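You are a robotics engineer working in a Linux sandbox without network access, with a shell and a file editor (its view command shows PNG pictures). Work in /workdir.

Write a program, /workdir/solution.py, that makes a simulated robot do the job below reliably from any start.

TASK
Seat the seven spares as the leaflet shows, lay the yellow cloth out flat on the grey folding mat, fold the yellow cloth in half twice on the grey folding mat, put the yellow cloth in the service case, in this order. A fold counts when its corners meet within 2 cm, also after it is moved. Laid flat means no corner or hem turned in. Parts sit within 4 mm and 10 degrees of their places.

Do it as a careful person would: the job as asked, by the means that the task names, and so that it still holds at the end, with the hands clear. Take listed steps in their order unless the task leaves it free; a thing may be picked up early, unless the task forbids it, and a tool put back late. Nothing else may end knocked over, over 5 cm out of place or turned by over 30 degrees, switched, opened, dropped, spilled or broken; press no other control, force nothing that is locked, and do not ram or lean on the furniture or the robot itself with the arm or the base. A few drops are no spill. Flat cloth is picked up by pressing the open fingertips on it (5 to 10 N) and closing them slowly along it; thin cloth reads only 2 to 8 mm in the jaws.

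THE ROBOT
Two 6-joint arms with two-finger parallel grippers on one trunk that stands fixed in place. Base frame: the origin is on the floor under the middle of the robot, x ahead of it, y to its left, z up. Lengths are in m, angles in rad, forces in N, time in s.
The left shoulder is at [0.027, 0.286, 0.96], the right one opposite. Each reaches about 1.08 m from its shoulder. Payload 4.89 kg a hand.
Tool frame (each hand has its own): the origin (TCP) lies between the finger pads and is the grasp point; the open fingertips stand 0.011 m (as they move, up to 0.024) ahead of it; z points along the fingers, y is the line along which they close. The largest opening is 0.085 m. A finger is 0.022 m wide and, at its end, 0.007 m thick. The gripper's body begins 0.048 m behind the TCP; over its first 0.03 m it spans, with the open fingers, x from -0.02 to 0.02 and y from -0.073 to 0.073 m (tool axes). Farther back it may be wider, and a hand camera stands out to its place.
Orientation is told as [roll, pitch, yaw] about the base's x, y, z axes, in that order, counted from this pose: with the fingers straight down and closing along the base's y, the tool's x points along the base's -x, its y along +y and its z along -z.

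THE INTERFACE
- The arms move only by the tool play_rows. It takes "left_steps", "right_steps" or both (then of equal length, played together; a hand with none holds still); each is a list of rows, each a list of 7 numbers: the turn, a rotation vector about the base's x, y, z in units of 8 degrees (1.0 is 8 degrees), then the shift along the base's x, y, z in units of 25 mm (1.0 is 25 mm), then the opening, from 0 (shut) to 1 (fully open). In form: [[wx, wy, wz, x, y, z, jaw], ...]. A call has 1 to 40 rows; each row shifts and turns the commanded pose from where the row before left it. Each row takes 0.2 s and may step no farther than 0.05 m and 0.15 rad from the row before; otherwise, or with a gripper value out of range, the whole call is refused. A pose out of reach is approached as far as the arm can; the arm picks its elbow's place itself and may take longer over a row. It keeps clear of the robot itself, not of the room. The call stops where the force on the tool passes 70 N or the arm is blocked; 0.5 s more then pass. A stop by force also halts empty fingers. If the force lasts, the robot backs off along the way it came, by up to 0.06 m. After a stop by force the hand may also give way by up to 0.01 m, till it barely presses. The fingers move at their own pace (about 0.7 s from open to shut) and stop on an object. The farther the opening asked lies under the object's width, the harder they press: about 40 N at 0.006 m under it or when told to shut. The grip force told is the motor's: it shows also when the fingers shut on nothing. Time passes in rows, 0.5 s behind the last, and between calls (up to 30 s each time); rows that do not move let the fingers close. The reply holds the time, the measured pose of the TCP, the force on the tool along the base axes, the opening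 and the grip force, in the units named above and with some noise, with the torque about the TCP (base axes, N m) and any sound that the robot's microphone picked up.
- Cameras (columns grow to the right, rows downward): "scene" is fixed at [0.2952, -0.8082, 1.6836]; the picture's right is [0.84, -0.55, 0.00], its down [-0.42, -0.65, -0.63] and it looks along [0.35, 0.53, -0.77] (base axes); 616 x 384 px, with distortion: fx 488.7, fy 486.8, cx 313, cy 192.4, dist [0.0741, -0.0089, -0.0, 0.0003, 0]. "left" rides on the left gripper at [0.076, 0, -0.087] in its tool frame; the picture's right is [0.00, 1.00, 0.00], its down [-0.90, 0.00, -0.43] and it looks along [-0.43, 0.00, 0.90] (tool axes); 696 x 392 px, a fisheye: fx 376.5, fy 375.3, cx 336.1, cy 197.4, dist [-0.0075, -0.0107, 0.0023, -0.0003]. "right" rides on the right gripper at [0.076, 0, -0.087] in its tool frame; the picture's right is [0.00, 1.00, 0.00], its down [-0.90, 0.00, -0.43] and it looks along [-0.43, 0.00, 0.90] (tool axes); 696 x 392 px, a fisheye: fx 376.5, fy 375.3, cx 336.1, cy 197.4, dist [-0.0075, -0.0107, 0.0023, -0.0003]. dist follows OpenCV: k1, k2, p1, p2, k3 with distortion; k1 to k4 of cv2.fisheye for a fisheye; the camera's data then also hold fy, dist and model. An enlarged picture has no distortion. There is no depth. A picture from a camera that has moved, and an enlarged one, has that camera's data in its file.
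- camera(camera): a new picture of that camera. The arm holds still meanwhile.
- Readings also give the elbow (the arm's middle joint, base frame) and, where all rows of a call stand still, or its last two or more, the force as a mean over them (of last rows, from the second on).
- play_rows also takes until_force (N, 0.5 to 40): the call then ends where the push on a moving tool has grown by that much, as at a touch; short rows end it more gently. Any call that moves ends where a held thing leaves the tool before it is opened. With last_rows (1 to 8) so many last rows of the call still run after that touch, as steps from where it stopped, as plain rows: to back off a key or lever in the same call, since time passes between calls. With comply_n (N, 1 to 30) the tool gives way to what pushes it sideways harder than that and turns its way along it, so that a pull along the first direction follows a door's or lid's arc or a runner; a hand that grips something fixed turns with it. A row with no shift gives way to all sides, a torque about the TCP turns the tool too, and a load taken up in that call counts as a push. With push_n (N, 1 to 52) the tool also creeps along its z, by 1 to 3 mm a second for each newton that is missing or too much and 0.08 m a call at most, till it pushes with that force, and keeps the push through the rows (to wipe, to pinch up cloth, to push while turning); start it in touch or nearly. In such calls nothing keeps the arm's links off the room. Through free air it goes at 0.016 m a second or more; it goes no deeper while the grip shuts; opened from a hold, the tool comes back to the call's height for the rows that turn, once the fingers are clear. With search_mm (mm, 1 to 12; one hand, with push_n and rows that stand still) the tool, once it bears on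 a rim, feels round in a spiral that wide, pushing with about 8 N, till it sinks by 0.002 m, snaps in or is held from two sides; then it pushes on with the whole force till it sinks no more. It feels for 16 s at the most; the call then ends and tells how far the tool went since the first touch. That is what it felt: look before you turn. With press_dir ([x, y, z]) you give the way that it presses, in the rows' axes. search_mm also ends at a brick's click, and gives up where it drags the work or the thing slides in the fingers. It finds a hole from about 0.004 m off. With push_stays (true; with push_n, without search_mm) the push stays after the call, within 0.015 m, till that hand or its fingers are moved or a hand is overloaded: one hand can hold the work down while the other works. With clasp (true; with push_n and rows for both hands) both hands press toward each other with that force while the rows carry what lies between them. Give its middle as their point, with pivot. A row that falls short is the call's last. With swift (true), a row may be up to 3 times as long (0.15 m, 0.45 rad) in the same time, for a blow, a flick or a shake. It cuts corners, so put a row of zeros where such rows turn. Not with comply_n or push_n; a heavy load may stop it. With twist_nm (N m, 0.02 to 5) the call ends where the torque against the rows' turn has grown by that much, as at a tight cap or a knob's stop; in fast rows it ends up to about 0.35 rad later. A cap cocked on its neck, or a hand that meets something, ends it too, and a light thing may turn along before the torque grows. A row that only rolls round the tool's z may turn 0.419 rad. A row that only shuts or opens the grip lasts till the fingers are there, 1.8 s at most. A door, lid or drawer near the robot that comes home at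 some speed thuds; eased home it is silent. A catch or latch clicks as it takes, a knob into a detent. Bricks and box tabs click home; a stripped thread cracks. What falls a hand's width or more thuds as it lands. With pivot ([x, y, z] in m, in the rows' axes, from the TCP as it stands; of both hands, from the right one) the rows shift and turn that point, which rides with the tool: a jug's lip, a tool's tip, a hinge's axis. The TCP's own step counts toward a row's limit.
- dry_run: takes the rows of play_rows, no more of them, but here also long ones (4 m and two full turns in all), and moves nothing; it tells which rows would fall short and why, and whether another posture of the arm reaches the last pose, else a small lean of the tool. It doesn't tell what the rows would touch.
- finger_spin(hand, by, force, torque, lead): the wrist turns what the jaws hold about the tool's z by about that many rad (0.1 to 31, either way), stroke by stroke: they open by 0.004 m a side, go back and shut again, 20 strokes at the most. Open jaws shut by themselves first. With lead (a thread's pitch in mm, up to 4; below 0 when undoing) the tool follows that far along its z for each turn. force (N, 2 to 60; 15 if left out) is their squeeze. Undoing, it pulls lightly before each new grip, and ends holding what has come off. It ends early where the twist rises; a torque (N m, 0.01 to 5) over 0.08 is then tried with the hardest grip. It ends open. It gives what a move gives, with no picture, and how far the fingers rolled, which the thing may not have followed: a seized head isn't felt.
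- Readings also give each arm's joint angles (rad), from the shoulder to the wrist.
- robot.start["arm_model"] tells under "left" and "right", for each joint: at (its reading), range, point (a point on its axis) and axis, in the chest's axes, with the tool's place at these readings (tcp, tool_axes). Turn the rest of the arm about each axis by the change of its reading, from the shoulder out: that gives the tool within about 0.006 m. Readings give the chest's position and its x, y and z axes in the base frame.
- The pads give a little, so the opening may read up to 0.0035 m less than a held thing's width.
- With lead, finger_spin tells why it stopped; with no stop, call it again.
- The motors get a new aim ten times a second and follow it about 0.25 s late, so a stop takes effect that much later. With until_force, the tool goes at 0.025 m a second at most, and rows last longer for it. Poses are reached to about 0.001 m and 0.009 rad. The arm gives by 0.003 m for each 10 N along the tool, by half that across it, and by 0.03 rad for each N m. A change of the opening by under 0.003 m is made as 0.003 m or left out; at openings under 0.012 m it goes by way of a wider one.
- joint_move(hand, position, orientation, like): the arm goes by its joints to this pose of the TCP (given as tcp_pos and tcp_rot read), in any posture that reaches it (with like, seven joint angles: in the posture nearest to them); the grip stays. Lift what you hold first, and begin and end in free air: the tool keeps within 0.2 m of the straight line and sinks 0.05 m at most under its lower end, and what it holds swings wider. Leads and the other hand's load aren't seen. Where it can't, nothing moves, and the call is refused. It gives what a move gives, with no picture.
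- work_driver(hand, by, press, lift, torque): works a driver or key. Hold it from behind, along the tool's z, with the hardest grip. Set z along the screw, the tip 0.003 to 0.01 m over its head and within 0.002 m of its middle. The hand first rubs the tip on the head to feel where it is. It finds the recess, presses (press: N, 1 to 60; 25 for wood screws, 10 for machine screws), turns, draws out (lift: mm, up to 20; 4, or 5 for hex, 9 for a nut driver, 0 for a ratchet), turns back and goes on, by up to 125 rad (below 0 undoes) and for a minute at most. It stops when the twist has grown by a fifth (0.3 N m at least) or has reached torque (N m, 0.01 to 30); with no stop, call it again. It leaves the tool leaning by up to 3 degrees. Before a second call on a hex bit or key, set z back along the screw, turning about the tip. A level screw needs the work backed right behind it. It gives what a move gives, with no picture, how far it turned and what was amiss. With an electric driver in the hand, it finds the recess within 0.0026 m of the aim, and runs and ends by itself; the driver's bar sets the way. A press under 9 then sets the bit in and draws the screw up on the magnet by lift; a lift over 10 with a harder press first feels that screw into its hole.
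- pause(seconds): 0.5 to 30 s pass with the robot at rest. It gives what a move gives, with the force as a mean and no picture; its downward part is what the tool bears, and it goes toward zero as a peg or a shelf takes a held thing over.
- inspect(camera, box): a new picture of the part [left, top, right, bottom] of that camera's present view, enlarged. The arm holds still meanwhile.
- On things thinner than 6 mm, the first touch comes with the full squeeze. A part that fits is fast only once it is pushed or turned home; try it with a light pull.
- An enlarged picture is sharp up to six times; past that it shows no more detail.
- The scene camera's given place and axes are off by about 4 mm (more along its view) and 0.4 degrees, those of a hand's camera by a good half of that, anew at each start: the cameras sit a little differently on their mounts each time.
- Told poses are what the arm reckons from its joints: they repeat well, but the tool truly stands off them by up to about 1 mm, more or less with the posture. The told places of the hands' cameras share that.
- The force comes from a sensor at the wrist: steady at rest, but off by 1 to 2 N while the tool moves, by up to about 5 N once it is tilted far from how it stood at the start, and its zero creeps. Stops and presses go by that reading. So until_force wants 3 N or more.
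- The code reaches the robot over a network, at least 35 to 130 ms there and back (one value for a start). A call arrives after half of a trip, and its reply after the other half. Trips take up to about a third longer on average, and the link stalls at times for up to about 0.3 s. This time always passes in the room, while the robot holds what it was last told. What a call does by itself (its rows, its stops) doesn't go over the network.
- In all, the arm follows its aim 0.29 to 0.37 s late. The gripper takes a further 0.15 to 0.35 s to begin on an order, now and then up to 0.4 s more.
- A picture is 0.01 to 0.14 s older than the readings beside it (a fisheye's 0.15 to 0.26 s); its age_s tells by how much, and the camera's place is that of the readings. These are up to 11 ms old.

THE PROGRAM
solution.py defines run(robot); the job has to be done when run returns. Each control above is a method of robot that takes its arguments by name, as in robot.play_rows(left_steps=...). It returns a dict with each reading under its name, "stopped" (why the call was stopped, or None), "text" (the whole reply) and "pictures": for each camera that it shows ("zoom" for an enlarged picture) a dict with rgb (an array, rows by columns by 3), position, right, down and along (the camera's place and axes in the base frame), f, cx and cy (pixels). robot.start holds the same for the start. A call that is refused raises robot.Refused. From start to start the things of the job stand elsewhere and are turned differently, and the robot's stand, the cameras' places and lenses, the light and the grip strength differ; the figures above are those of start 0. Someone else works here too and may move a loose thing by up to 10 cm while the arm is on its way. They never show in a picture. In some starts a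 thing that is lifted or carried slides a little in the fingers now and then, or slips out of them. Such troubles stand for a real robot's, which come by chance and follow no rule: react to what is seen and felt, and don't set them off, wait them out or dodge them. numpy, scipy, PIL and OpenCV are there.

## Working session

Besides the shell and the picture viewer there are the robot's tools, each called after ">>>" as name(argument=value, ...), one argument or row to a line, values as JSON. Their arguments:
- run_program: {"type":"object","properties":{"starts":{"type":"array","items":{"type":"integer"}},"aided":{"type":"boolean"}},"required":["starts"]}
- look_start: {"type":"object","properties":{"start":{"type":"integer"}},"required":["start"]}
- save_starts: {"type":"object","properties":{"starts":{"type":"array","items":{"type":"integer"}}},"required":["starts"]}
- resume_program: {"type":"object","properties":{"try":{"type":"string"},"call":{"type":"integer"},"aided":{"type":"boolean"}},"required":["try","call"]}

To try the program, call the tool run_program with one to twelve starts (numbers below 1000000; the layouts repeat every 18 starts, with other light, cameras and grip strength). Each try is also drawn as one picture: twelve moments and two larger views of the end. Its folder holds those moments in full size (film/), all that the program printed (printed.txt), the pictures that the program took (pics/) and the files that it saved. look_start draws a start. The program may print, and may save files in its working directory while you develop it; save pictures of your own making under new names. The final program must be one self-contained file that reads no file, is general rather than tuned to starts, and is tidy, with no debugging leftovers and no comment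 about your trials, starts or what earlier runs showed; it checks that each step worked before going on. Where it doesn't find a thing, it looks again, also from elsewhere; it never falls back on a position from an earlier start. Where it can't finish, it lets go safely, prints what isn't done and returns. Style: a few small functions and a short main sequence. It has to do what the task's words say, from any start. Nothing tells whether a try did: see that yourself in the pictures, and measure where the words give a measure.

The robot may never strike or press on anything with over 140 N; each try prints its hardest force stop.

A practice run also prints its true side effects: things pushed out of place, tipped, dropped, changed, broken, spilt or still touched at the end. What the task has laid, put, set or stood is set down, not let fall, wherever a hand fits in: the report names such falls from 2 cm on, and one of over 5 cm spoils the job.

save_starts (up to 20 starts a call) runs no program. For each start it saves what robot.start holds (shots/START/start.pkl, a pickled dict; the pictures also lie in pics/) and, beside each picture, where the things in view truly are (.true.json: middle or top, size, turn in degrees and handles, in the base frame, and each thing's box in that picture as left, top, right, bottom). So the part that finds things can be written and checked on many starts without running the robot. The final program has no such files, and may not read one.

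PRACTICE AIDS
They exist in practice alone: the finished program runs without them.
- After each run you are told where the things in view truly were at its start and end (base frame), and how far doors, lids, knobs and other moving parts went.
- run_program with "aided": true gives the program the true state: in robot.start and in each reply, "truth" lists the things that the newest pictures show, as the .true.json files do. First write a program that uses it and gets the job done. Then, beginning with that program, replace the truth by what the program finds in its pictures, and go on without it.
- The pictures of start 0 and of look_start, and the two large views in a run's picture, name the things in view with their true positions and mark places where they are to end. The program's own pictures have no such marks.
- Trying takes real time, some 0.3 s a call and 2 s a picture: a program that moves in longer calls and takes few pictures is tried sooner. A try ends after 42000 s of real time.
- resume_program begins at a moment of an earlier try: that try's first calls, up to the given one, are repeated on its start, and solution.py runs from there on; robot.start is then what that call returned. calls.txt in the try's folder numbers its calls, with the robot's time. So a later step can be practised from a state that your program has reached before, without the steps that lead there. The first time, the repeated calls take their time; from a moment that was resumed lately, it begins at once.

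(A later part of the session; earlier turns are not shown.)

```bash
cd /workdir && cat src/c_spares.py
```

```text
# ---------------------------------------------------------------- finding the mat, the case and the spares

# Per spare, in m: radius, height, width between the pads, height of the fingertips over its foot.
SPARES = {'filter': (0.012, 0.049, 0.024, 0.027), 'grease': (0.020, 0.045, 0.040, 0.024),
          'oil': (0.015, 0.085, 0.030, 0.030), 'shock': (0.010, 0.061, 0.016, 0.034),
          'relay': (0.019, 0.044, 0.028, 0.024), 'cup': (0.015, 0.043, 0.014, 0.026)}
# Its bands from foot to top, in mm: from, to, radius, colour.
BANDS = {'filter': [(0, 8, 12, 'black'), (8, 41, 11.5, 'amber'), (41, 49, 12, 'black')],
         'grease': [(0, 34, 19.7, 'white'), (34, 45, 20, 'black')],
         'oil': [(0, 20, 15, 'white'), (20, 46, 15, 'red'), (46, 55, 13, 'white'), (61, 70, 8.4, 'red')],
         'shock': [(0, 28, 8, 'black'), (33, 45, 8, 'black'), (55, 61, 6, 'white')],
         'relay': [(0, 7, 14, 'black'), (7, 44, 13.5, 'orange')],
         'cup': [(0, 26, 13.5, 'blue'), (26, 38, 8.3, 'brown')]}
LOOKS = {
    ('filter', 'upright'): [(45, circle(12), 'edge', 2), (49, circle(7), 'dark', 1), (25, circle(9), 'green', -1),
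                            (49, circle(17), 'dark', -0.4), (49, circle(4), 'pale', -1)],
    ('grease', 'upright'): [(40, circle(20), 'edge', 1.5), (45, circle(16), 'grey', 1), (45, circle(4), 'pale', 0.5),
                            (20, circle(16), 'green', -1), (45, circle(16), 'pale', -0.7)],
    ('oil', 'upright'): [(48, circle(15), 'edge', 1), (67, circle(8.4), 'edge', 1), (70, circle(6), 'red', 1),
                         (53, circle(12.5), 'pale', 0.6), (20, circle(11), 'green', -1)],
    ('shock', 'upright'): [(58, circle(6), 'edge', 2), (61, circle(3.5), 'pale', 1), (61, circle(9), 'pale', -0.7),
                           (20, circle(5), 'green', -1), (20, circle(6), 'brown', -1), (20, circle(6), 'blue', -1)],
    ('relay', 'upright'): [(43, box(13.4, 13.4), 'edge', 2), (44, box(10, 10), 'orange', 1),
                           (22, circle(10), 'green', -1), (30, circle(28), 'orange', -0.4)],
    ('cup', 'upright'): [(19, circle(14), 'edge', 1), (43, circle(4.3), 'edge', 0.5), (19, circle(12), 'blue', 1.2),
                         (37, circle(5), 'blue', -0.6), (37, circle(5), 'green', -1)],
    ('grease', 'inverted'): [(42, circle(19.7), 'edge', 2), (45, circle(15), 'pale', 1), (45, circle(5), 'dark', -1)],
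    ('relay', 'inverted'): [(42, box(14, 14), 'edge', 2), (44, box(10, 10), 'dark', 1), (44, box(18, 18), 'dark', -1)]}


def lying_looks(name):
    """Marks of a spare on its side, about its middle, with its top toward +x."""
    axis, middle = max(band[2] for band in BANDS[name]), SPARES[name][1] * 500
    marks = []
    for a, b, r, colour in BANDS[name]:
        a, b, top = a - middle, b - middle, axis + 0.95 * r
        sides = [np.vstack([stroke((a, y), (b, y)) for y in (-out, out)]) for out in (r, r + 5)]
        ends = np.vstack([stroke((x, -0.6 * r), (x, 0.6 * r)) for x in (a, b)])
        marks += [(top if name == 'relay' else axis, sides[0], 'edge', (b - a) / 25), (top, ends, 'edge', 0.7),
                  (top, box(0.35 * (b - a), 0.55 * r, (a + b) / 2), colour, 1), (axis, sides[1], colour, -0.4)]
    return marks


LOOKS.update({(name, 'lying'): lying_looks(name) for name in SPARES})
LOOKS['cup', 'lying'][0] = (14, stroke((-19, -14), (-19, 14)), 'blue', 1)
LOOKS['cup', 'lying'] += [(14, box(17, 18, -8), 'blue', -1)]
LOOKS['grease', 'lying'] += [(38, box(3, 14, 17), 'white', -1), (38, box(14, 12, -6), 'white', 1)]
# The leaflet's order, with each pocket's place on the case (mm) and its outline.
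POCKETS = [('filter', (122.5, -62), circle(13.4)), ('grease', (119.5, 0), circle(21.4)),
           ('oil', (122.5, 62), circle(16.4)), ('shock', (64.5, -24), circle(9.4)),
           ('relay', (64.5, 23), box(15.4, 15.4)), ('cup', (66.5, -69), circle(16.4)), ('cup', (66.5, 69), circle(16.4))]
FOAM = [(19, shape + np.r_[spot, 0, 0] / 1000, 'rim', 1) for _, spot, shape in POCKETS]
CASE = [(22, box(152, 96), 'edge', 2), (10, box(70, 70, -59), 'orange', 1),
        (19, stroke((94, -80), (94, 80)), 'dark', 1), (0, box(175, 119), 'orange', -1)]
MAT = [(2, box(178, 178), 'edge', 1), (2, box(165, 165), 'grey', 1), (2, box(165, 165), 'green', -0.5),
       (0, box(190, 190), 'green', 0.5)]
BRINK = [(0, stroke((0, -150), (0, 150)), 'edge', 1), (0, stroke((5, -150), (5, 150)), 'green', 1),
         (0, stroke((-5, -150), (-5, 150)), 'green', -1)]
LEAFLET = [(0, stroke((0, -210), (0, 210)), 'edge', 1), (10, stroke((4, -205), (4, 205)), 'pale', 1),
           (0, stroke((-12, -200), (-12, 200)), 'pale', -0.7), (0, stroke((-12, -200), (-12, 200)), 'green', 0.5),
           *[(10, stroke((4, y - 8), (4, y + 8)), 'pale', 0.2 if abs(y) < 210 else -0.3) for y in (-220, -200, 200, 220)]]
MAT_TOP, CASE_FLOOR, FOAM_TOP = TABLE + 0.002, TABLE + 0.004, TABLE + 0.019
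Spare = namedtuple('Spare', 'name pose state floor sure', defaults=('upright', TABLE, True))


def search(arms, hand, marks, name, near=None):
    """Find a large thing from high up, from elsewhere if the first view does not show it."""
    side = 1 if hand == 'left' else -1
    for x, y in (0.42, 0.25), (0.6, 0.2), (0.5, 0.45), (0.55, 0.02):
        arms.go(hand, dict(p=[x, side * y, TABLE + 0.46], yaw=0))
        mid, reach = (np.array([x + 0.2, side * y]), 0.45) if near is None else (near, 0.2)
        score, pose = locate([arms.look(hand)], marks, mid, reach, 0.003, range(-30, 31, 3))
        log('   search', name, score, pose)  #D
        if score > 0.6:
            return pose
    raise Unfinished(f'the {name} was not found')


def balance(arms, hand, mat):
    """Take out a camera's colour cast, so that the mat shows in its bluish grey."""
    pic = arms.view(hand, np.r_[mat[:2], MAT_TOP], 0.2, 0.36, back=0.06)
    grey = np.nanmedian(sample(pic, grid(mat, 0.14, 0.005), MAT_TOP), (0, 1))
    arms.tint[hand] *= grey[1] / grey * [0.93, 1, 0.985]
    log('   tint', hand, arms.tint[hand])  #D


def find_mat(arms):
    """Find the mat and the table's front edge, and calibrate the left camera on the mat's corners."""
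    mat = search(arms, 'left', MAT, 'folding mat')
    balance(arms, 'left', mat)
    pics = [arms.view('left', np.r_[mat[:2], MAT_TOP], 0.27, height, yaw, back=0.06)
            for height, yaw in ((0.36, 0), (0.36, 90), (0.22, 90), (0.22, -90), (0.36, -90))]
    _, mat = locate(pics, MAT[:1], mat, 0.015, 0.001, mat[2] + np.arange(-3, 3.1, 0.5))
    corners = [((2, np.vstack([stroke((-15 * a, 0), (-70 * a, 0)), stroke((0, -15 * b), (0, -70 * b))]), 'edge', 1),
                0.1775 * np.array([a, b])) for a in (1, -1) for b in (1, -1)]
    arms.mount['left'], mat = calibrate(pics, corners, mat, 0.0004)
    log('   mat', mat, [t['top'] for t in arms.thing('mat')])  #D
    score, brink = locate([trued(pic, arms.mount['left']) for pic in pics], BRINK, mat[:2] - [0.24, 0], 0.06, 0.001)
    log('   brink', score, brink, brink[0] - mat[0])  #D
    if score < 0.4:
        raise Unfinished("the table's edge was not found")
    return mat, brink[0]


def pocket(k, case):
    return np.r_[placed(np.divide(POCKETS[k][1], 1000), case), case[2]]


def foam_view(arms, case, height=0.17, yaw=0):
    return arms.view('right', np.r_[placed([0.094, 0], case), FOAM_TOP], 0.12, height, yaw, back=0)


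def sight_case(pic, case, filled=0):
    """The case's pose from its rim and empty pockets, or None if they are not about where they were."""
    marks = FOAM[filled:] + [(24, box(152, 96), 'edge', 1)]
    score, rough = locate([pic], marks, case, 0.03, 0.0008, case[2] + np.arange(-6, 6.1, 1))
    _, pose = locate([pic], marks, rough, 0.003, 0.00025, rough[2] + np.arange(-1.2, 1.3, 0.2))
    log('   case', round(score, 2), pose)  #D
    return pose if score > 0.4 else None


def find_case(arms, filled=0, case=None):
    """The case's pose; it is searched for if it is not where it last stood."""
    for yaw in 0, -90, 90, 0:
        rough = search(arms, 'right', CASE, 'service case') if case is None else case
        pic = foam_view(arms, rough, yaw=yaw) if FOAM[filled:] else arms.view('right', np.r_[rough[:2], FOAM_TOP], 0.2, 0.32, yaw)
        case = sight_case(pic, rough, filled)
        if case is not None:
            return case
    raise Unfinished('the pockets of the case were not found')


def calibrate_on_case(arms, case):
    pics = [foam_view(arms, case, height, yaw) for height, yaw in ((0.14, 0), (0.14, -90), (0.28, -90), (0.28, 90), (0.14, 90))]
    landmarks = [((19, shape, 'rim', 1), np.divide(spot, 1000)) for _, spot, shape in POCKETS]
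    arms.mount['right'], case = calibrate(pics, landmarks, case, 0.0002)
    return case


def floor_at(places, scene):
    """The height of what a spare would lie on."""
    x, y = np.moveaxis(local(places, scene.case), -1, 0)
    in_case, on_mat = (abs(x) < 0.152) & (abs(y) < 0.096), abs(local(places, scene.mat)).max(-1) < 0.178
    return np.select([in_case & (x > 0.035), in_case, on_mat], [FOAM_TOP, CASE_FLOOR, MAT_TOP], TABLE)


def off_limits(places, scene):
    """Where no loose spare can be: the leaflet, which has pictures of them, and the pockets already filled."""
    x, y = np.moveaxis(local(places, scene.leaflet), -1, 0)
    filled = [norm(places - pocket(k, scene.case)[:2]) < 0.012 for k in range(scene.filled)]
    return np.any([(x > -0.008) & (abs(y) < 0.228 + np.clip(x, 0, 0.06)), *filled], 0)


def turns_of(name, state, step):
    return np.arange(0, 360 if state == 'lying' else 90 if name == 'relay' else 1, step)


def spot_spares(arms, scene, mid, names, fallen=False):
    """Likely places of the named spares, best first, from three views round mid; fallen also seeks toppled ones."""
    pics = [arms.view('right', np.r_[mid + [dx, dy], TABLE], 0.27, 0.38, yaw, 5)
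            for dx, dy, yaw in ((0.04, 0.05, 55), (-0.04, 0, 0), (0.04, -0.02, -55))]
    pickle.dump((list(map(small, pics)), mid, scene.case, names, arms.truth), open('fs_%03d.pkl' % arms.n, 'wb'))  #D
    half, px = (0.27, 0.0015) if fallen else (0.36, 0.0012)
    places = grid(mid, half, px)
    floors = floor_at(places, scene)
    on_table = match(pics, [(0, circle(30), 'green', 1)], mid, half, px)[0] > 0.3
    free = (on_table | fallen & (floors > TABLE)) & ~off_limits(places, scene)
    scores = {name: np.max([match(pics, marks, mid, half, px, turns_of(*kind, 15), floor).max(0) * (abs(floors - floor) < 0.01)
                            for kind, marks in LOOKS.items() if kind[0] == name and (fallen or kind[1] == 'upright')
                            for floor in (TABLE, FOAM_TOP)[:1 + fallen]], 0) for name in set(names)}
    found, names = [], list(names)
    while names:
        name = max(names, key=lambda name: (scores[name] * free).max())
        best = np.unravel_index((scores[name] * free).argmax(), free.shape)
        log('   spare', name, scores[name][best].round(2), places[best])  #D
        if (scores[name] * free)[best] > (0.3 if fallen else 0.4):
            found.append(Spare(name, np.r_[places[best], 0]))
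            free &= norm(places - places[best]) > 0.025
        names.remove(name)
    return found


def filter_heading(pics, pose, floor):
    """Where a lying filter's top points: only at its foot a groove dims the end of the yellow paper."""
    strip = placed(np.dstack(np.meshgrid(np.arange(-0.021, 0.021, 0.0001), np.linspace(-0.003, 0.003, 20))), pose)
    vote = 0
    for pic in pics:
        yellow = np.nan_to_num(sample(pic, strip, floor + 0.0235).mean(0) @ [1, 0, -1])
        paper = yellow[yellow >= 0.3 * np.median(yellow)]
        vote += paper[-10:-2].mean() / paper[-30:-15].mean() - paper[2:10].mean() / paper[15:30].mean()
    log('   filter vote', vote)  #D
    return pose[2] + 180 * (vote < 0)


def examine(arms, scene, name, at):
    """The named spare near a point, exactly, from two close views; None if it is not there."""
    for _ in range(2):
        pics = [arms.view('right', np.r_[at[:2], TABLE + 0.03], 0.075, 0.17, yaw, back=0) for yaw in (-50, 50)]
        under = float(floor_at(at[:2], scene))
        fits = [(*locate(pics, marks, at, 0.03, 0.001, turns_of(*kind, 10), floor), kind, floor) for kind, marks in LOOKS.items()
                for floor in {under, min(under, CASE_FLOOR) if kind[1] == 'upright' else under}]
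        score, pose, kind, floor = max(fits, key=lambda fit: fit[0] + 0.12 * (fit[2][0] == name))
        log('   examine', arms.n, name, pose, floor, ['%s %s %.2f' % (*f[2], f[0]) for f in sorted(fits, key=lambda f: -f[0])[:3]], [((t['centre'][:2] - pose[:2]) * 1000, t['tilt']) for t in arms.thing(name) if norm(t['centre'][:2] - pose[:2]) < 0.04])  #D
        if kind[0] != name or score < 0.4 or off_limits(pose[:2], scene):
            return None
        if norm(pose[:2] - at[:2]) < 0.015 and floor_at(pose[:2], scene) == under:
            break
        at = pose
    turns = pose[2] + np.arange(-7.5, 7.6, 1.5) if len(turns_of(*kind, 10)) > 1 else (0,)
    _, pose = locate(pics, LOOKS[kind], pose, 0.002, 0.00025, turns, floor)
    if kind[1] != 'upright': pickle.dump((list(map(small, pics)), name, kind, pose, floor, arms.truth), open('ex_%03d.pkl' % arms.n, 'wb'))  #D
    if kind == ('filter', 'lying'):
        pose[2] = filter_heading(pics, pose, floor)
    return Spare(name, pose, kind[1], floor, score > 0.55 or floor == TABLE)


def tries_at(at, failures):
    return sum(norm(at[:2] - failure[:2]) < 0.008 for failure in failures)


def find_spare(arms, scene, name, guesses, failures):
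    """A spare at a guessed place or wherever it has got to, but not where three attempts have failed."""
    areas = [guess[:2] for guess in guesses[:1]]
    areas += list(placed([[0.03, -0.23], [0.03, 0.1], [0.03, -0.5], [0.28, -0.3], [0.03, 0.4]], scene.case))
    wider = (spare.pose for mid in areas for spare in spot_spares(arms, scene, mid, [name] * 4, fallen=True))
    for at in chain(guesses, wider):
        spare = tries_at(at, failures) < 3 and examine(arms, scene, name, at)
        if spare and tries_at(spare.pose, failures) < 3:
            return spare
    raise Unfinished(f'the {name} was not found')


# ---------------------------------------------------------------- seating the spares

DROP = []  #D
def grip_height(name, floor):
    return floor + SPARES[name][3] + tip_ahead(SPARES[name][2])


def obstacles(scene):
    """Points (x, y, z) on the case's walls, the leaflet and the other spares."""
    walls = [np.linspace((x, -0.094), (x, 0.094), 40) for x in (-0.15, 0.035, 0.15)]
    walls += [np.linspace((-0.15, y), (0.15, y), 60) for y in (-0.094, 0.094)]
    points = [(*at, TABLE + 0.024) for at in placed(np.vstack(walls), scene.case)]
    points += [(*placed([0.36 * z, y], scene.leaflet), TABLE + z) for z in (0.03, 0.08, 0.14) for y in np.linspace(-0.22, 0.22, 45)]
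    seated = [Spare(POCKETS[k][0], pocket(k, scene.case), floor=CASE_FLOOR) for k in range(scene.filled)]
    for name, pose, _, floor, _ in scene.loose + seated:
        radius, height = SPARES[name][:2]
        for r, z in (radius, min(height, 0.024 if name == 'cup' else 0.058)), (0.008, height):
            points += [(*pose[:2] + r * along(a), floor + z) for a in range(0, 360, 20)]
    return np.array(points)


def clearance(at, yaw, opening, tips, scene):
    """The least room round the open hand with its fingertips at height tips, up to 2 cm."""
    points = obstacles(scene)
    points = points[points[:, 2] > tips]
    x, y = abs(local(points, np.r_[at[:2], yaw])).T
    up = points[:, 2] - tips
    out = np.minimum(0.073, opening / 2 + np.interp(up, [0, 0.02, 0.04, 0.06], [0.008, 0.011, 0.026, 0.05]))
    return np.maximum(x - np.interp(up, [0.025, 0.04], [0.012, 0.02]), y - out).min(initial=0.02)


def best_yaw(spare, gap, scene):
    """The hand's yaw with the most room round a standing spare."""
    _, _, width, tips = SPARES[spare.name]
    yaws = wrap(spare.pose[2], 90) + np.array([-90, 0, 90]) if spare.name == 'relay' else np.arange(-90, 91, 10)
    return max(yaws[abs(yaws) < 105],
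               key=lambda yaw: clearance(spare.pose, yaw, width + gap, spare.floor + tips - 0.003, scene) - 2e-5 * abs(yaw))


def holds(arms, name):
    return abs(arms.width('right') - SPARES[name][2]) < 0.0045


def let_go(arms, gap=0.01):
    arms.go('right', dict(w=min(OPEN, arms.width('right') + gap)))
    arms.go('right', dict(by=[0, 0, 0.09]), step=0.02)


def lower(arms, at, z, **goal):
    """Lower the right hand until it feels something; gives how far over z that is."""
    arms.go('right', dict(p=[*at, z - 0.011], **goal), step=0.002, until_force=4)
    return arms.pos('right')[2] - z


def pick(arms, spare, scene):
    """Grip a standing spare, checking on the way down that it is still there; tells whether it is in the hand."""
    name, pose, _, floor, _ = spare
    _, height, width, _ = SPARES[name]
    arms.go('right', dict(p=[*pose[:2], TABLE + 0.15], yaw=best_yaw(spare, 0.018, scene), w=width + 0.018),
            dict(p=[*pose[:2], floor + min(height, 0.055) + 0.03]), step=0.03)
    pic = arms.look('right', np.r_[pose[:2], floor + 0.04], 0.04)
    still_there, _ = locate([pic], LOOKS[name, 'upright'], pose, 0.004, 0.0004, (pose[2],), floor)
    log('   still %.2f' % still_there)  #D
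    if still_there > 0.15 and arms.go('right', dict(p=[*pose[:2], grip_height(name, floor)]), step=0.005, until_force=5):
        arms.go('right', dict(w=width - 0.012))
        arms.say('grip', 'right')  #D
        if holds(arms, name):
            return True
    let_go(arms)
    return False


def carry(arms, to, yaw, scene, radius, below):
    """Carry a spare that ends below under the hand over a point, as low as may be; tells whether it is still held."""
    start, points, width = arms.pos('right')[:2], obstacles(scene), arms.width('right')

    def needed(via):
        path = np.vstack([np.linspace(start, via, 40), np.linspace(via, to, 40)])
        gap = norm(points[:, None, :2] - path).min(1)
        return max([TABLE + 0.024 + below, *points[gap < radius + 0.006, 2] + below,
                    *points[gap < width / 2 + 0.03, 2] + tip_ahead(width)]) + 0.012

    via = min([(start + to) / 2 + r * along(a) for r in (0, 0.04, 0.08) for a in range(90, 271, 45)], key=needed)
    z = needed(via)
    log('   carry foot %.3f' % (z - below - TABLE), via - (start + to) / 2)  #D
    for goal in dict(p=[*start, z]), dict(p=[*via, z], yaw=yaw), dict(p=[*to, z]):
        if not arms.go('right', goal, step=0.022) and arms.reading['stopped'] or arms.width('right') < arms.jaw['right'] + 0.004:
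            arms.say('LOST', 'right')  #D
            return False
        if DROP and scene.filled not in DROP and np.random.default_rng(arms.n + int(start[0] * 1e5)).random() < (0.3 if goal['p'][0] == start[0] else 1):  #D
            DROP.append(scene.filled); arms.go('right', dict(by=[*(to - via) * 0.6 * (arms.n % 3 > 0) * ('yaw' in goal), 0.005], tilt=(25, 10))); arms.go('right', dict(w=0.07)); arms.go('right', dict(by=[0, 0, 0.03], tilt=(0, 0))); return False  #D
    return True


def load(arms):
    """The force and torque on the right hand, at rest."""
    readings = [arms.robot.pause(seconds=0.5) for _ in range(2)]
    arms.n += 2  #D
    return np.mean([[r['right_mean force'], r['right_wrist_torque']] for r in readings], 0)


def insert(arms, name, at):
    """Lower the held spare into its pocket. Where it lands on the rim, the wrist's torque tells on which side."""
    z = grip_height(name, CASE_FLOOR)
    spots = at + np.array([r * along(a) for r, n in ((0, 1), (0.0017, 6), (0.0034, 12)) for a in np.arange(n) * 360 / n])
    odds = -norm(spots - at) / 0.002
    for _ in range(5):
        spot = spots[odds.argmax()]
        arms.go('right', dict(p=[*spot, z + 0.024]), step=0.015)
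        free = load(arms)
        high = lower(arms, spot, z)
        arms.say('down %.1f' % (high * 1000), 'right')  #D
        if high > 0.003 and holds(arms, name):
            arms.move({'right': {}, 'n': 6}, push_n=7, push_stays=True)
            force, torque = load(arms) - free
            contact = (np.array([-torque[1], torque[0]]) - (z - CASE_FLOOR) * force[:2]) / max(force[2], 5)
            arms.say('push %.1f' % ((arms.pos('right')[2] - z) * 1000), 'right'); log('     lever', contact * 1000)  #D
            if name == 'filter' or norm(contact) < 0.004:
                arms.move({'right': {}, 'n': 6}, push_n=25)
                arms.say('firm %.1f' % ((arms.pos('right')[2] - z) * 1000), 'right')  #D
            odds -= 10 * (norm(spots - spot) < 0.001) + (spots - spot) @ contact / (norm(spots - spot) + 0.001) / 0.005
        if not holds(arms, name) or arms.pos('right')[2] - z < 0.0095:
            return holds(arms, name)
    return False


def press_home(arms, name, at):
    """Press a spare to the floor of its pocket with the shut fingers; tells whether its top ends at the right height."""
    z = CASE_FLOOR + SPARES[name][1] + tip_ahead(0)
    arms.go('right', dict(p=[*at, z + 0.035], w=0), dict(p=[*at, z + 0.016]), step=0.015)
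    high = lower(arms, at, z)
    for force in 20, 35, 50:
        arms.say('top %.1f' % (high * 1000), 'right')  #D
        if high > 0.0015:
            arms.move({'right': {}, 'n': 8}, push_n=force)
            arms.go('right', dict(p=[*at, z + high + 0.003]))
            high = lower(arms, at, z)
        else: break  #D
    arms.go('right', dict(by=[0, 0, 0.06]), step=0.02)
    return -0.008 < high < 0.003


def seat(arms, spare, scene):
    """Bring a standing spare into the next pocket; tells whether it sits. If it will not go in, it is put back."""
    name, target = spare.name, pocket(scene.filled, scene.case)
    if norm(spare.pose[:2] - target[:2]) < 0.003 and spare.floor == CASE_FLOOR:
        return press_home(arms, name, target[:2])
    if not pick(arms, spare, scene):
        return False
    home_yaw, yaw = arms.angles('right')[0], best_yaw(Spare(name, target, floor=CASE_FLOOR), 0.01, scene)
    size = SPARES[name][0], grip_height(name, 0)
    inserted = carry(arms, target[:2], yaw, scene, *size) and insert(arms, name, target[:2])
    if not inserted and holds(arms, name) and carry(arms, spare.pose[:2], home_yaw, scene, *size):
        lower(arms, spare.pose[:2], grip_height(name, spare.floor))
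    let_go(arms)
    return inserted and press_home(arms, name, target[:2])


def fetch(arms, spare, scene, bench, tries):
    """Lay a fallen spare along the bench, a free spot of the mat; tells whether the grip found it."""
    name, pose, state, floor, _ = spare
    height, across = SPARES[name][1], max(band[2] for band in BANDS[name]) / 500
    tips = floor + (0.003 if state == 'lying' else height - 0.018)
    grips = [(placed([x * height, 0], pose), 0, across + 0.014) for x in (0, -0.2, 0.2, -0.45, 0.45)]
    if height < 0.07:
        length = height if state == 'lying' else across
        grips[3:3] = [(placed([0, y], pose), 90, length + 0.014) for y in (0, -0.008, 0.008)]
    grips.sort(key=lambda grip: -min(0.002, clearance(grip[0], pose[2] + grip[1], grip[2], tips + 0.003, scene)))
    at, turn, opening = grips[2 * tries]
    arms.go('right', dict(p=[*at, TABLE + 0.15], yaw=wrap(pose[2] + turn + 25, 180) - 25, w=opening), dict(p=[*at, tips + 0.06]))
    arms.go('right', dict(p=[*at, tips + tip_ahead(opening - 0.02)]), step=0.004, until_force=5)
    z = arms.pos('right')[2] - floor
    arms.go('right', dict(w=0))
    arms.say('fetch', 'right')  #D
    gripped = arms.width('right') > 0.006
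    if gripped and carry(arms, bench[:2], bench[2] + turn, scene, height / 2 + norm(at - pose[:2]), z):
        arms.go('right', dict(p=[*bench[:2], MAT_TOP + z + 0.02]), step=0.02)
        lower(arms, bench[:2], MAT_TOP + z)
    let_go(arms, 0.016)
    return gripped


def roll_over(arms, spare, yaw):
    """Turn a spare on the bench by a quarter turn: an inverted one onto its side, a lying one onto its foot."""
    name, pose, state, _, _ = spare
    radius, height, _, _ = SPARES[name]
    if state == 'lying':
        yaw, ahead, before, after = 35 + wrap(pose[2] - 35), 0.034 - height / 2, max(0.026, radius + 0.008), 0.034
    else:
        ahead, before, after = 0.012, 0.036, radius + 0.012
    at = placed([ahead, 0], np.r_[pose[:2], yaw])
    arms.go('right', dict(p=[*at, TABLE + 0.12], yaw=yaw, w=2 * radius + 0.02), dict(tilt=(-50, 0)),
            dict(p=[*at, MAT_TOP + before + 0.04], tilt=(-50, 0)))
    arms.go('right', dict(p=[*at, MAT_TOP + before], tilt=(-50, 0)), step=0.004, until_force=5)
    arms.go('right', dict(w=0))
    arms.say('roll', 'right')  #D
    arms.go('right', dict(by=[0, 0, 0.025]), dict(p=[*at, MAT_TOP + after + 0.018], tilt=(40, 0)), step=0.015)
    lower(arms, at, MAT_TOP + after, tilt=(40, 0))
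    arms.say('rolled', 'right')  #D
    let_go(arms, 0.03)
    arms.go('right', dict(p=[*at, TABLE + 0.15]))


def seat_next(arms, scene):
    """Seat the leaflet's next spare; if it has fallen over, it is first stood up on the mat."""
    names = [name for name, _, _ in POCKETS[scene.filled:]]
    bench = placed([-0.07, -0.055], scene.mat)
    bench = np.r_[bench, heading(bench - ARM_ROOT['right'][:2]) - 95]
    guesses, failures, stale = [], [], all(other.name != names[0] for other in scene.loose)
    for attempt in range(18):
        if stale:
            scene.loose, stale = spot_spares(arms, scene, placed([0.03, -0.23], scene.case), names), False
        spare = find_spare(arms, scene, names[0], guesses + [other.pose for other in scene.loose if other.name == names[0]], failures)
        scene.loose = [other for other in scene.loose if norm(other.pose[:2] - spare.pose[:2]) > 0.02]
        period = 180 if spare.state == 'lying' else 90 if spare.name == 'relay' else 1
        if spare.state == 'upright':
            sits = seat(arms, spare, scene)
            log('SEAT', scene.filled, spare.name, attempt, sits)  #D
            guesses, stale, scene.filled = [arms.pos('right')], True, scene.filled + sits
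            scene.case = find_case(arms, scene.filled, scene.case)
            if sits:
                return
            failures += [spare.pose] * (1 if spare.sure else 2)
            continue
        if norm(spare.pose[:2] - bench[:2]) < 0.04 and abs(wrap(spare.pose[2] - bench[2], period)) < 11:
            roll_over(arms, spare, bench[2])
        elif not fetch(arms, spare, scene, bench, tries_at(spare.pose, failures)):
            failures += [spare.pose] * (1 if spare.sure else 2)
        guesses = [arms.pos('right')]
    raise Unfinished(f'the {names[0]} could not be seated')


def survey(arms):
    """Find the mat, the table's edge, the leaflet and the case, and calibrate both hand cameras on them."""
    arms.move({hand: dict(by=[0, 0, TABLE + 0.46 - arms.pos(hand)[2]]) for hand in HANDS})
    arms.park('right')
    mat, brink = find_mat(arms)
    arms.park('left')
    balance(arms, 'right', mat)
    case = calibrate_on_case(arms, find_case(arms))
    leaflet = search(arms, 'right', LEAFLET, 'leaflet', placed([0.36, 0.03], case))
    return SimpleNamespace(mat=mat, brink=brink, leaflet=leaflet, case=case, loose=[], filled=0)
```

```bash
cd /workdir && cat src/d_see.py
```

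```text
# ---------------------------------------------------------------- seeing the cloth

CLOTH, CLOTH_TOP = 0.273, MAT_TOP + 0.002
SIDE = {'left': 1, 'right': -1}
Tip = namedtuple('Tip', 'at out flaw index', defaults=(0, 0))
Cloth = namedtuple('Cloth', 'outline area tips pic')


def cross(a, b):
    return a[..., 0] * b[..., 1] - a[..., 1] * b[..., 0]


def fit_line(points):
    """A point on the best line, its direction from the first point to the last, and the largest miss."""
    middle = points.mean(0)
    way = np.linalg.svd(points - middle, full_matrices=False)[2][0]
    return middle, way * np.sign(way @ (points[-1] - points[0])), abs(cross(points - middle, way)).max()


def meet(a, b):
    return a[0] + a[1] * cross(b[0] - a[0], b[1]) / (cross(a[1], b[1]) + 1e-9)


def tips_of(outline):
    """The outline's sharp turns; the flaw tells how unlike a true corner each one looks."""
    before, after = outline - np.roll(outline, 12, 0), np.roll(outline, -12, 0) - outline
    turn = np.arctan2(cross(before, after), (before * after).sum(1))
    tips = []
    for i in np.flatnonzero((turn > 0.6) & (turn == maximum_filter1d(turn, 25, mode='wrap'))):
        a, b = (fit_line(outline.take(i + way * np.arange(4, 24), 0, mode='wrap')) for way in (-1, 1))
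        angle = np.degrees(np.arccos(np.clip(a[1] @ b[1], -1, 1)))
        flaw = max(0, (angle - 98) / 10, (75 - angle) / 40) + norm(meet(a, b) - outline[i]) / 0.004 + max(a[2], b[2]) / 0.003
        tips.append(Tip(outline[i], -unit(a[1] + b[1]), min(flaw, 9), i))
    return tips


def trace(pic, mid, half, scene, px=0.0006):
    """The largest yellow patch near mid, with its outline anticlockwise in 1 mm steps; None if there is none."""
    places = grid(mid, half, px)
    mask = (paint(blur(sample(pic, places, CLOTH_TOP), 1), 'yellow') > 0.5) & ~off_limits(places, scene)
    _, patches = cv2.connectedComponents(cv2.morphologyEx(np.uint8(mask), cv2.MORPH_CLOSE, np.ones((5, 5))))
    sizes = np.bincount(patches[mask], minlength=1)
    if sizes.max() * px ** 2 < 0.005:
        return None
    border = cv2.findContours(np.uint8(patches == sizes.argmax()), cv2.RETR_EXTERNAL, cv2.CHAIN_APPROX_NONE)[0][0][:, 0]
    points = gaussian_filter1d(places[border[:, 1], border[:, 0]], 1, axis=0, mode='wrap')
    area = cross(points, np.roll(points, -1, 0)).sum() / 2
    points = points[::int(np.sign(area))]
    way = np.r_[0, norm(np.diff(points, axis=0)).cumsum()]
    outline = np.c_[tuple(np.interp(np.arange(0, way[-1], 0.001), way, part) for part in points.T)]
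    return Cloth(outline, abs(area) / CLOTH ** 2, tips_of(outline), pic)


def stand_by(arms, hand, scene):
    """Take an empty hand out of the other's way."""
    here, spot = arms.pos(hand), np.r_[np.maximum(scene.mat[:2] + [-0.15, SIDE[hand] * 0.38], [0.42, -1]), TABLE + 0.26]
    if norm(here - spot) > 0.02:
        arms.go(hand, dict(p=[*here[:2], max(here[2], TABLE + 0.2)]), dict(p=spot, yaw=0))


def see_cloth(arms, scene, at, hand='left', radius=0.24):
    """The cloth from above, the view centred on it; None if it is not near at."""
    for _ in range(3):
        arms.jaw[hand] = OPEN
        cloth = trace(arms.view(hand, np.r_[at[:2], CLOTH_TOP], radius, 0.16 + radius, back=0.33 * radius), at, radius + 0.04, scene)
        if cloth is None:
            return None
        middle = (cloth.outline.min(0) + cloth.outline.max(0)) / 2
        pixels = project(cloth.pic, np.c_[cloth.outline, np.full(len(cloth.outline), CLOTH_TOP)])
        if pixels.min() > 8 and (pixels < np.subtract(cloth.pic['rgb'].shape[1::-1], 8)).all() and norm(middle - at[:2]) < 0.09:
            break
        at = middle
    draw(arms, cloth, middle, hand)  #D
    return cloth


def find_cloth(arms, scene, at):
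    """The cloth near at or anywhere else on the table."""
    places = [at, *placed([[0, 0.28], [0, 0], [0.15, 0.3], [0, -0.3], [0, -0.6], [0, 0.55]], scene.mat)]
    for place in places:
        hand = 'left' if place[1] > scene.mat[1] - 0.2 else 'right'
        stand_by(arms, HANDS[hand == 'left'], scene)
        cloth = see_cloth(arms, scene, place, hand)
        if cloth:
            return cloth
    raise Unfinished('the cloth was not found')


def corners_of(cloth):
    """Where the cloth's four sides would meet: near right, far right, far left, near left."""
    centre, _, turn = cv2.minAreaRect(np.float32(cloth.outline))
    sides = []
    for way in wrap(turn, 90) + np.array([180, -90, 0, 90]):
        out, across = local(cloth.outline, np.r_[centre, way]).T
        on_side = np.flatnonzero((out > 0) & (abs(across) < 0.7 * abs(across).max()))
        sides.append(fit_line(cloth.outline[on_side]))
    return np.array([meet(a, b) for a, b in zip(sides, sides[1:] + sides[:1])])


def hem_at(a, b, part):
    """A place on the side from corner a to the next corner b."""
    return Tip(a + part * (b - a), turned(unit(b - a), -90))


def seams(cloth, margin=0.006, px=0.0006):
    """Places well inside the outline where an edge that lies on top shows as a line."""
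    places = grid(cloth.outline.mean(0), 0.18, px)
    inside = cv2.fillPoly(np.zeros(places.shape[:2], np.uint8), [np.int32((cloth.outline - places[0, 0])[:, ::-1] / px)], 1)
    depth = cv2.distanceTransform(inside, cv2.DIST_L2, 3) * px
    shade, core = np.log(np.nan_to_num(sample(cloth.pic, places, CLOTH_TOP)[..., :2].mean(-1)) + 10), np.float32(depth > 0.003)
    shade, lines = core * (shade - blur(core * shade, 8) / (blur(core, 8) + 1e-6)), 0
    for turn in range(0, 180, 15):
        u, v = np.moveaxis(turned(np.dstack(np.mgrid[-20:21, -20:21]), turn), -1, 0)
        bell = np.exp(-(u / 10) ** 2 - (v / 1.7) ** 2)
        step, ridge = v * bell, (v ** 2 - np.average(v ** 2, weights=bell)) * bell
        lines = np.maximum(lines, np.hypot(*[cv2.filter2D(shade, -1, kernel / abs(kernel).sum()) for kernel in (step, ridge)]))
    return places[(depth > margin) & (lines > max(0.012, 3.5 * np.median(lines[depth > margin])))]


def flaws(cloth, limit, marks=()):
    """The corners and hems that are turned in, by the outline and marks inside it; each flaw tells how far in it reaches."""
    corners, points = corners_of(cloth), np.vstack([cloth.outline, *marks])
    outs = turned(unit(np.roll(corners, -1, 0) - corners), -90)
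    depths = ((corners - points[:, None]) * outs).sum(-1)
    size = depths.min(1) * (1 + (np.arange(len(points)) < len(cloth.outline))) * (depths.min(1) < 0.06)
    found = []
    while size.max() > limit:
        k = size.argmax()
        sides = depths[k] < depths[k].min() + 0.025
        found.append(Tip(points[k] + depths[k, sides] @ outs[sides], unit(outs[sides].sum(0)), size[k] * np.sqrt(sides.sum())))
        size[norm(points - points[k]) < 0.05] = 0
    log('   flaws', [(t.at.round(3).tolist(), round(heading(t.out)), round(t.flaw * 1000)) for t in found], 'sides', sides_of(corners).round(4), 'diag', norm(corners[:2] - corners[2:]).round(3))  #D
    return found


def sides_of(corners):
    return norm(corners - np.roll(corners, -1, 0))


def clean_corners(cloth, slack=0.011):
    """Whether the outline comes to one sharp tip at each of the four corners."""
    return all(any(tip.flaw < 3 and norm(tip.at - corner) < slack for tip in cloth.tips) for corner in corners_of(cloth))


def raised_tip(views, out):
    """The tip that stands out farthest that way in two views of the cloth; its flaw is its height, from the parallax."""
    seen = np.array([view.outline[view.outline @ out > (view.outline @ out).max() - 0.0012].mean(0) for view in views])
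    eyes = np.array([view.pic['position'] for view in views])
    slopes = (seen - eyes[:, :2]) / (eyes[:, 2:] - CLOTH_TOP)
    height = (seen[0] - seen[1]) @ unit(slopes[0] - slopes[1]) / norm(slopes[0] - slopes[1])
    return Tip(seen[0] - height * slopes[0], out, height)


def corner_tips(arms, scene, cloth):
    """The tips of the open cloth's corners, each with its height."""
    middle = cloth.outline.mean(0)
    other = trace(arms.view('left', np.r_[middle, CLOTH_TOP], 0.24, 0.36, -90, back=0.1), middle, 0.28, scene)
    if other: pickle.dump((small(cloth.pic), small(other.pic), arms.thing('yellow cloth')), open('st_%03d.pkl' % arms.n, 'wb'))  #D
    tips = [raised_tip((cloth, other), out) for out in unit(corners_of(cloth) - middle)] if other else []
    for C in [np.array(t['own_corners']) for t in arms.thing('yellow cloth')]: log('   heights', [(round(t.flaw * 1000), round((C[norm(C[:, :2] - t.at).argmin(), 2] - 0.743) * 1000), round(norm(C[:, :2] - t.at).min() * 1000)) for t in tips])  #D
    return tips


def edge_near(arms, hand, tip, lowest=False):
    """The edge of the cloth's top layer at a tip, or of whichever stands out farthest, from close by; None if there is none."""
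    pic, pose = arms.look(hand, np.r_[tip.at, CLOTH_TOP], 0.04), np.r_[tip.at, heading(tip.out)]
    steps = np.dstack(np.mgrid[-0.03:0.02:0.0004, -0.013:0.013:0.0004])
    image = np.nan_to_num(blur(sample(pic, placed(steps, pose), CLOTH_TOP), 1))
    yellow = paint(image, 'yellow') > 0.5
    yellow &= lowest | (image[..., 0] > 0.45 * np.percentile(yellow * image[..., 0], 97))
    covered = yellow.sum(1) > 3
    ends = [end for end in np.flatnonzero(covered[:-1] & ~covered[1:]) if covered[max(0, end - 9):end].sum() == 9]
    log('   edge', hand, (steps[ends, 0, 0] * 1000).round(1))  #D
    if not ends:
        return None
    last = slice(ends[0] - 9, ends[0])
    edge = (steps[ends[-1], 0, 0], 0) if lowest else (steps[ends[0], 0, 0], steps[last][yellow[last]][:, 1].mean())
    return tip._replace(at=placed(edge, pose))


def draw(arms, cloth, mid, tag):  #D
    im = np.nan_to_num(sample(cloth.pic, grid(mid, 0.21, 0.0006), CLOTH_TOP)).clip(0, 255).astype(np.uint8)[..., ::-1].copy()  #D
    cr = lambda p: tuple(int(v) for v in ((np.asarray(p)[:2] - mid[:2]) / 0.0006 + 350)[::-1])  #D
    for t in cloth.tips: cv2.circle(im, cr(t.at), 9, (255, 0, 0), 2); cv2.putText(im, '%.1f' % t.flaw, cr(t.at + 0.02 * t.out - [-0.005, 0.015]), 0, 1, (255, 255, 255), 3)  #D
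    tr = (arms.thing('yellow cloth') or [None])[0]  #D
    for c in tr['own_corners'] if tr else []: cv2.circle(im, cr(c), 7, (0, 0, 255), -1); cv2.putText(im, '%d' % round((c[2] - 0.743) * 1000), cr(np.add(c, [0.008, 0.005, 0])), 0, 0.9, (0, 0, 255), 2)  #D
    cv2.imwrite('sv_%03d_%s.jpg' % (arms.n, tag), im); pickle.dump((small(cloth.pic), tr, mid), open('sv_%03d_%s.pkl' % (arms.n, tag), 'wb'))  #D
    log('   cloth', arms.n, tag, 'area %.2f' % cloth.area, tr and tr['lies_open'], tr and tr['own_corners'])  #D
```

```bash
cd /workdir && sed -n 1,260p src/e_flat.py
```

```text
# ---------------------------------------------------------------- handling the cloth

BITE = 0.037
CAP = [1500]  #D


def cloth_place(scene):
    """Where the flat cloth's middle is to be: on the mat, a little toward where both arms reach best."""
    far_off = not reaches('left', np.r_[scene.mat[:2] + [0.1, 0], TABLE + 0.06], 0)
    return scene.mat[:2] + ([-0.024, 0.02] if far_off else [np.clip(0.3 * (0.6 - scene.mat[0]), -0.012, 0.012), 0])


def far_yaws(scene):
    """The hands' yaws at the far hem. Where the right one must lean, its camera is turned away from the case."""
    return dict(left=-90, right=90 if reaches('right', np.r_[cloth_place(scene) + [0.12, -0.085], TABLE + 0.05], 90, 6) else -90)


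def finger_goal(hand, inside, z, opening, slant, tip, yaw, pitch=0):
    """The goal with the outer fingertip inside a tip of the cloth, the lower one z over the mat and the hand slanted outward.
    The slant gives way to the trunk and to the arm's reach."""
    side = np.sign(along(yaw + 90) @ tip.out)
    out = side * along(yaw + 90)
    if (slant * out)[0] < -5:
        slant = np.clip(slant, *np.array([-1, 1]) * np.interp(tip.at[0] - inside * out[0], [0.37, 0.47], [18, 45]))
    toward = np.sign(along(yaw) @ (tip.at - ARM_ROOT[hand][:2]))
    slants = np.linspace(slant, np.clip(slant, -10, 10), 20)
    for pitch, slant in [(pitch, less) for less in slants] + [(pitch + toward * more, slants[-1]) for more in range(51)]:
        frame = axes(yaw, pitch, -side * slant)
        middle = tip.at - out * (inside + opening / 2 * np.cos(np.radians(slant)))
        rise = z + (opening / 2 + 0.007) * abs(frame[2, 1]) + 0.008 * abs(frame[2, 0])
        point = np.r_[middle, MAT_TOP + rise] - frame[:, 2] * tip_ahead(opening)
        if reaches(hand, point + [0, 0, 0.025], yaw, pitch, -side * slant):
            break
    return dict(p=point, yaw=yaw, tilt=(pitch, -side * slant), w=opening)


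def fingers(grips, inside, z, opening=0, slant=0, **leg):
    """A leg of finger goals for grips, which give each hand its tip, its yaw and perhaps a pitch."""
    return {**{hand: finger_goal(hand, inside, z, opening, slant, *grip) for hand, grip in grips.items()}, **leg}


def each(hands, n=None, **goal):
    return {**dict.fromkeys(hands, goal), 'n': n} if n else dict.fromkeys(hands, goal)


def has_cloth(arms, *hands):
    return all(arms.jaw[hand] == 0 and arms.width(hand) > 0.0009 for hand in hands)


def hand_yaw(hand, tip, usual, scene):
    """The yaw that closes the fingers most nearly across a tip, near the usual one, and what it costs in awkwardness."""
    points = obstacles(scene)

    def cost(yaw):
        pitch = abs(lean(hand, np.r_[tip.at, MAT_TOP + 0.05], yaw, level=True)[0])
        room = clearance(tip.at - 0.015 * tip.out, yaw, 0.042, MAT_TOP, scene)
        camera = norm(points - [*tip.at - 0.076 * along(yaw), TABLE + 0.11 - 0.0015 * pitch]).min()
        return (abs(wrap(yaw - 90 - heading(tip.out), 180)) / 30 + max(0, abs(yaw - usual) - 75) / 30 + max(0, pitch - 20) / 5
                + 9 * (room < 0.003 or camera < 0.035 or tip.at[0] < scene.brink + 0.015))

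    yaws = -35 * SIDE[hand] + wrap(heading(tip.out) + np.arange(0, 360, 15) + 35 * SIDE[hand])
    return min((cost(yaw), yaw) for yaw in yaws if abs(yaw + 35 * SIDE[hand]) < 145)[::-1]


def hover(arms, goals):
    """Bring hands from wherever they are to 5 cm over their goals; tells whether they got there."""
    far = {hand: norm((arms.pos(hand) - goal['p'])[:2]) > 0.06 for hand, goal in goals.items()}
    rise = {hand: dict(by=[0, 0, max(0, TABLE + 0.06 + 0.1 * far[hand] - arms.pos(hand)[2])]) for hand in goals}
    high = [{hand: dict(goals[hand], by=[0, 0, 0.14]) for hand in goals if far[hand]}] * any(far.values())
    return arms.move(rise, *high, {hand: dict(goal, by=[0, 0, 0.05]) for hand, goal in goals.items()})


def close_along(arms, hands, *legs):
    """Press the fingertips on the cloth and shut them along it by way of the legs; shut them anew on a pleat that gave way."""
    arms.move(each(hands, 4), *legs, each(hands, w=0), push_n=7)
    if arms.reading['stopped'] and min(map(arms.width, hands)) > 0.016:
        arms.jaw.update({hand: arms.width(hand) for hand in hands})
        arms.move(each(hands, 2), each(hands, 5, w=0.014), each(hands, w=0), push_n=7)
    if arms.reading['stopped']:
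        arms.move(each(hands, w=0), push_n=7)
    for _ in range(3):
        loose = [hand for hand in hands if arms.width(hand) > 0.004 and arms.reading[hand + '_finger_force'] < 12]
        arms.say('tighten', *loose)  #D
        if loose:
            arms.move({hand: dict(w=arms.width(hand) + 0.003) for hand in loose}, each(loose, w=0), each(loose, 2), push_n=7)


def pinch(arms, grips, bite=BITE, thick=0.0012):
    """Pinch the cloth at its edge: one finger presses on it while the other, down on the mat, ploughs the edge up against that one."""
    def jaws(opening, z=0.003, **leg):
        slant = min(17, np.degrees(thick / (opening + 0.007)))
        return fingers(empty, bite - opening, z, opening, slant, **leg)

    wide = bite + 0.002 + thick
    for _ in range(3):
        empty = {hand: grip for hand, grip in grips.items() if not has_cloth(arms, hand)}
        if not hover(arms, jaws(wide)):
            return False
        empty = {hand: (edge_near(arms, hand, tip), yaw) for hand, (tip, yaw) in empty.items()}
        if any(tip is None for tip, _ in empty.values()):
            return False
        arms.move(jaws(wide, 0.03))
        arms.move(jaws(wide, 0.009, step=0.005), jaws(wide, step=0.0021), until_force=8)
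        if any(arms.pos(hand)[2] > goal['p'][2] + 0.012 for hand, goal in jaws(wide).items()):
            log('   LANDED HIGH')  #D
            arms.move(each(empty, 2, by=[0, 0, 0.04]))
            return False
        close_along(arms, empty, *[jaws(opening, n=2) for opening in np.linspace(wide, 0.015, 4)[1:]])
        arms.say('shut', *empty)  #D
        arms.move(each(empty, 2, by=[0, 0, 0.02 if thick < 0.002 else 0.01]))
        arms.say('pinch', *empty)  #D
        if has_cloth(arms, *grips):
            return True
    return False


def gather(arms, grips):
    """Pinch up a ridge of cloth across each tip; tells whether all hands hold one.
    The fingertips come down toward the hems, to sweep a curled one outward."""
    def at(back, z, **leg):
        moved = {hand: (tip._replace(at=tip.at + back * unit(middle - tip.at)), *rest) for hand, (tip, *rest) in empty.items()}
        return fingers(moved, -0.021, z, 0.042, **leg)

    middle = np.mean([tip.at for tip, *_ in grips.values()], 0)
    for _ in range(3):
        empty = {hand: grip for hand, grip in grips.items() if not has_cloth(arms, hand)}
        if not hover(arms, at(0, 0.004)):
            return False
        arms.move(at(0.015, 0.022, step=0.015), at(0.015, 0.012, n=2), at(0.003, 0.005, n=4), at(0, 0.004, n=1), until_force=15)
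        close_along(arms, empty, each(empty, 7, w=0.014))
        arms.move(each(empty, 3, by=[0, 0, 0.02]))
        arms.say('gathered', *empty)  #D
        if has_cloth(arms, *grips):
            return True
    return False


def release(arms):
    """Lower whatever holds the cloth to the table, open it and lift it clear."""
    for hand in HANDS:
        if arms.jaw[hand] == 0:
            if has_cloth(arms, hand) and arms.pos(hand)[2] > TABLE + 0.05:
                arms.go(hand, dict(p=[*arms.pos(hand)[:2], TABLE + 0.04]), step=0.005, until_force=4)
            arms.go(hand, dict(w=0.04), dict(by=[0, 0, 0.06]))


def visit(arms, scene, tips):
    """For each tip that can be got at, a grip of the nearer hand, with the other one out of its way."""
    for tip in sorted(tips, key=lambda tip: (tip.at[1] > scene.mat[1] - 0.05, heading(tip.out))):
        hand = 'left' if tip.at[1] > scene.mat[1] - 0.05 else 'right'
        yaw, cost = hand_yaw(hand, tip._replace(at=tip.at + 0.01 * tip.out), arms.angles(hand)[0], scene)
        log('   visit', hand, tip.at, round(heading(tip.out)), round(tip.flaw * 1000), round(yaw), round(cost, 1))  #D
        if cost < 6:
            stand_by(arms, HANDS[hand == 'left'], scene)
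            yield {hand: (tip, yaw)}, tip.flaw


def iron(arms, grip, depth):
    """Pin the cloth with one finger, skim outward with the other and press it down on what is turned up."""
    def spread(opening, z=0.002, skim=0.004, **leg):
        return fingers(grip, pin - opening, z, opening, -np.degrees(skim / (opening + 0.007)), **leg)

    pin = np.clip(depth + 0.04, 0.06, 0.09)
    if hover(arms, spread(0.016)):
        arms.move(spread(0.016, 0.015, step=0.02), spread(0.016, n=3))
        strokes = [spread(opening, n=3) for opening in np.linspace(0.016, pin - 0.012, 5)[1:]]
        arms.move(each(grip, 3), *strokes, each(grip, 2), spread(pin - 0.012, skim=0, n=4), each(grip, 3), push_n=6)
        arms.move(each(grip, 3, by=[0, 0, 0.05]))


def uncurl(arms, grip, height, pile=0):
    """Bend a raised corner the other way: press its tip down and push it back a little, so that the cloth behind it arches.
    A single layer stretches outward as it goes down; one that lies on a pile of others hardly does."""
    def at(more, z, opening=0.026, **leg):
        return fingers(grip, inside + more, z + pile, opening + pile, **leg)

    inside, push = 0.003 if pile else 0.004 - 0.6 * height, np.clip(height, 0.007, 0.012)
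    if hover(arms, at(0.02, 0)):
        arms.move(at(0.02, 0.02, n=2), at(0.016, 0.012, n=2), at(0.002, 0.005, n=4), at(0, 0.004, n=1))
        arms.move(each(grip, 4), at(push, 0.003, 0.026 - push, n=4), each(grip, 4), push_n=6)
        arms.move(each(grip, 3, by=[0, 0, 0.05]))


# ---------------------------------------------------------------- laying the cloth flat

def trail(arms, scene, hand):
    """Let the cloth hang from one hand and draw it out along the mat; tells whether it is still held."""
    def at(y, z):
        return dict(p=[scene.mat[0] - 0.03, scene.mat[1] + y, z], yaw=0)

    here = arms.pos(hand)
    arms.go(hand, dict(p=[*(here[:2] + at(-0.12, 0)['p'][:2]) / 2, TABLE + 0.36]), at(-0.17, TABLE + 0.43), step=0.04)
    if has_cloth(arms, hand):
        arms.go(hand, at(-0.05, TABLE + 0.36), at(0.22, TABLE + 0.08), at(0.28, TABLE + 0.035), step=0.035)
    arms.say('trailed', hand)  #D
    return has_cloth(arms, hand)


def pluck(arms, scene, cloth):
    """Where no corner can be got at, pinch the cloth up farther inside, lift it clear and draw it out along the mat."""
    def room(at):
        return min(clearance(at, 0, 0.042, MAT_TOP, scene), cv2.pointPolygonTest(np.float32(cloth.outline), tuple(at), True))

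    at = max((cloth.outline[::15] + cloth.outline.mean(0)) / 2, key=room)
    hand = 'left' if at[1] > scene.mat[1] - 0.1 else 'right'
    stand_by(arms, HANDS[hand == 'left'], scene)
    log('   pluck', hand, at, room(at))  #D
    if room(at) > 0.003 and gather(arms, {hand: (Tip(at, along(90)), 0)}):
        arms.go(hand, dict(by=[0, 0, 0.2]), step=0.02)
        trail(arms, scene, hand)
    release(arms)


def lay(arms, scene, by_corners):
    """Spread the cloth between both hands, let it hang before the table, draw it over the edge onto the mat and let go."""
    start, span = (arms.pos('left') + arms.pos('right'))[:2] / 2, (arms.pos('left') - arms.pos('right'))[:2]
    yaws = dict(left=-90, right=90) if by_corners else far_yaws(scene)
    width, turn = norm(span), wrap(heading(span) - 90)
    edge, (x, y) = scene.brink, cloth_place(scene)

    def both(x, z, y=y, skew=0):
        return {hand: dict(p=[*[x, y] + side * along(90 + skew) * width / 2, TABLE + z], yaw=yaws[hand]) for hand, side in SIDE.items()}

    legs = []
    for part in 0.25, 0.5, 0.75, 1:
        at = start + part * ([edge + 0.1, y] - start)
        legs.append(both(at[0], min(0.34, 0.06 + 0.4 * part), at[1], (1 - part) * turn))
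        for hand in HANDS:
            legs[-1][hand]['yaw'] += (1 - part) * (arms.angles(hand)[0] - yaws[hand])
    arms.move(*legs, step=0.04)
    log('   span before %.3f' % width)  #D
    width = max(width, 0.3) if by_corners else width + 0.015
    arms.move(both(edge + 0.1, 0.34), step=0.005, until_force=3)
    arms.say('taut', *HANDS)  #D
    width = arms.pos('left')[1] - arms.pos('right')[1] - 0.005
    log('   span %.3f' % width)  #D
    if has_cloth(arms, *HANDS):
        arms.move(both(edge - 0.04, 0.33), both(edge - 0.04, 0.14))
        arms.move(both(edge + 0.05, 0.08 if by_corners else 0.1), step=0.04)
    if by_corners:
        end, short = x + CLOTH / 2 - np.clip((CLOTH - width) / 2, 0.012, 0.035), both(x + 0.035, 0.05)
        yaws = dict(left=-45, right=45)
        arms.move(dict(short, step=0.035), both(end, 0.04), step=0.02)
    else:
        hems = {hand: (Tip(np.array([x + CLOTH / 2, y + side * width / 2]), along(0)), yaws[hand]) for hand, side in SIDE.items()}
        arms.move(fingers(hems, 0.1, 0.08, step=0.03), fingers(hems, BITE, 0.05, step=0.015))
        arms.move(each(HANDS, w=OPEN), each(HANDS, 3), each(HANDS, 3, by=[0.02, 0, 0.02]))
    arms.say('laid', *HANDS)  #D


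def overhang(scene):
    """How far a hem is to stand out over the table's edge; less where the trunk leaves no room to slant the hands."""
    return P.hang if scene.brink > 0.35 else P.hang17


def hem_grip(left, right):
    """Each hand's y and pitch on the near hem: the wrists keep apart, and away from the left shoulder."""
    splay, away = np.clip(200 * (0.2 - left + right), 0, 25), np.clip(150 * (left - 0.12), 0, 15)
```

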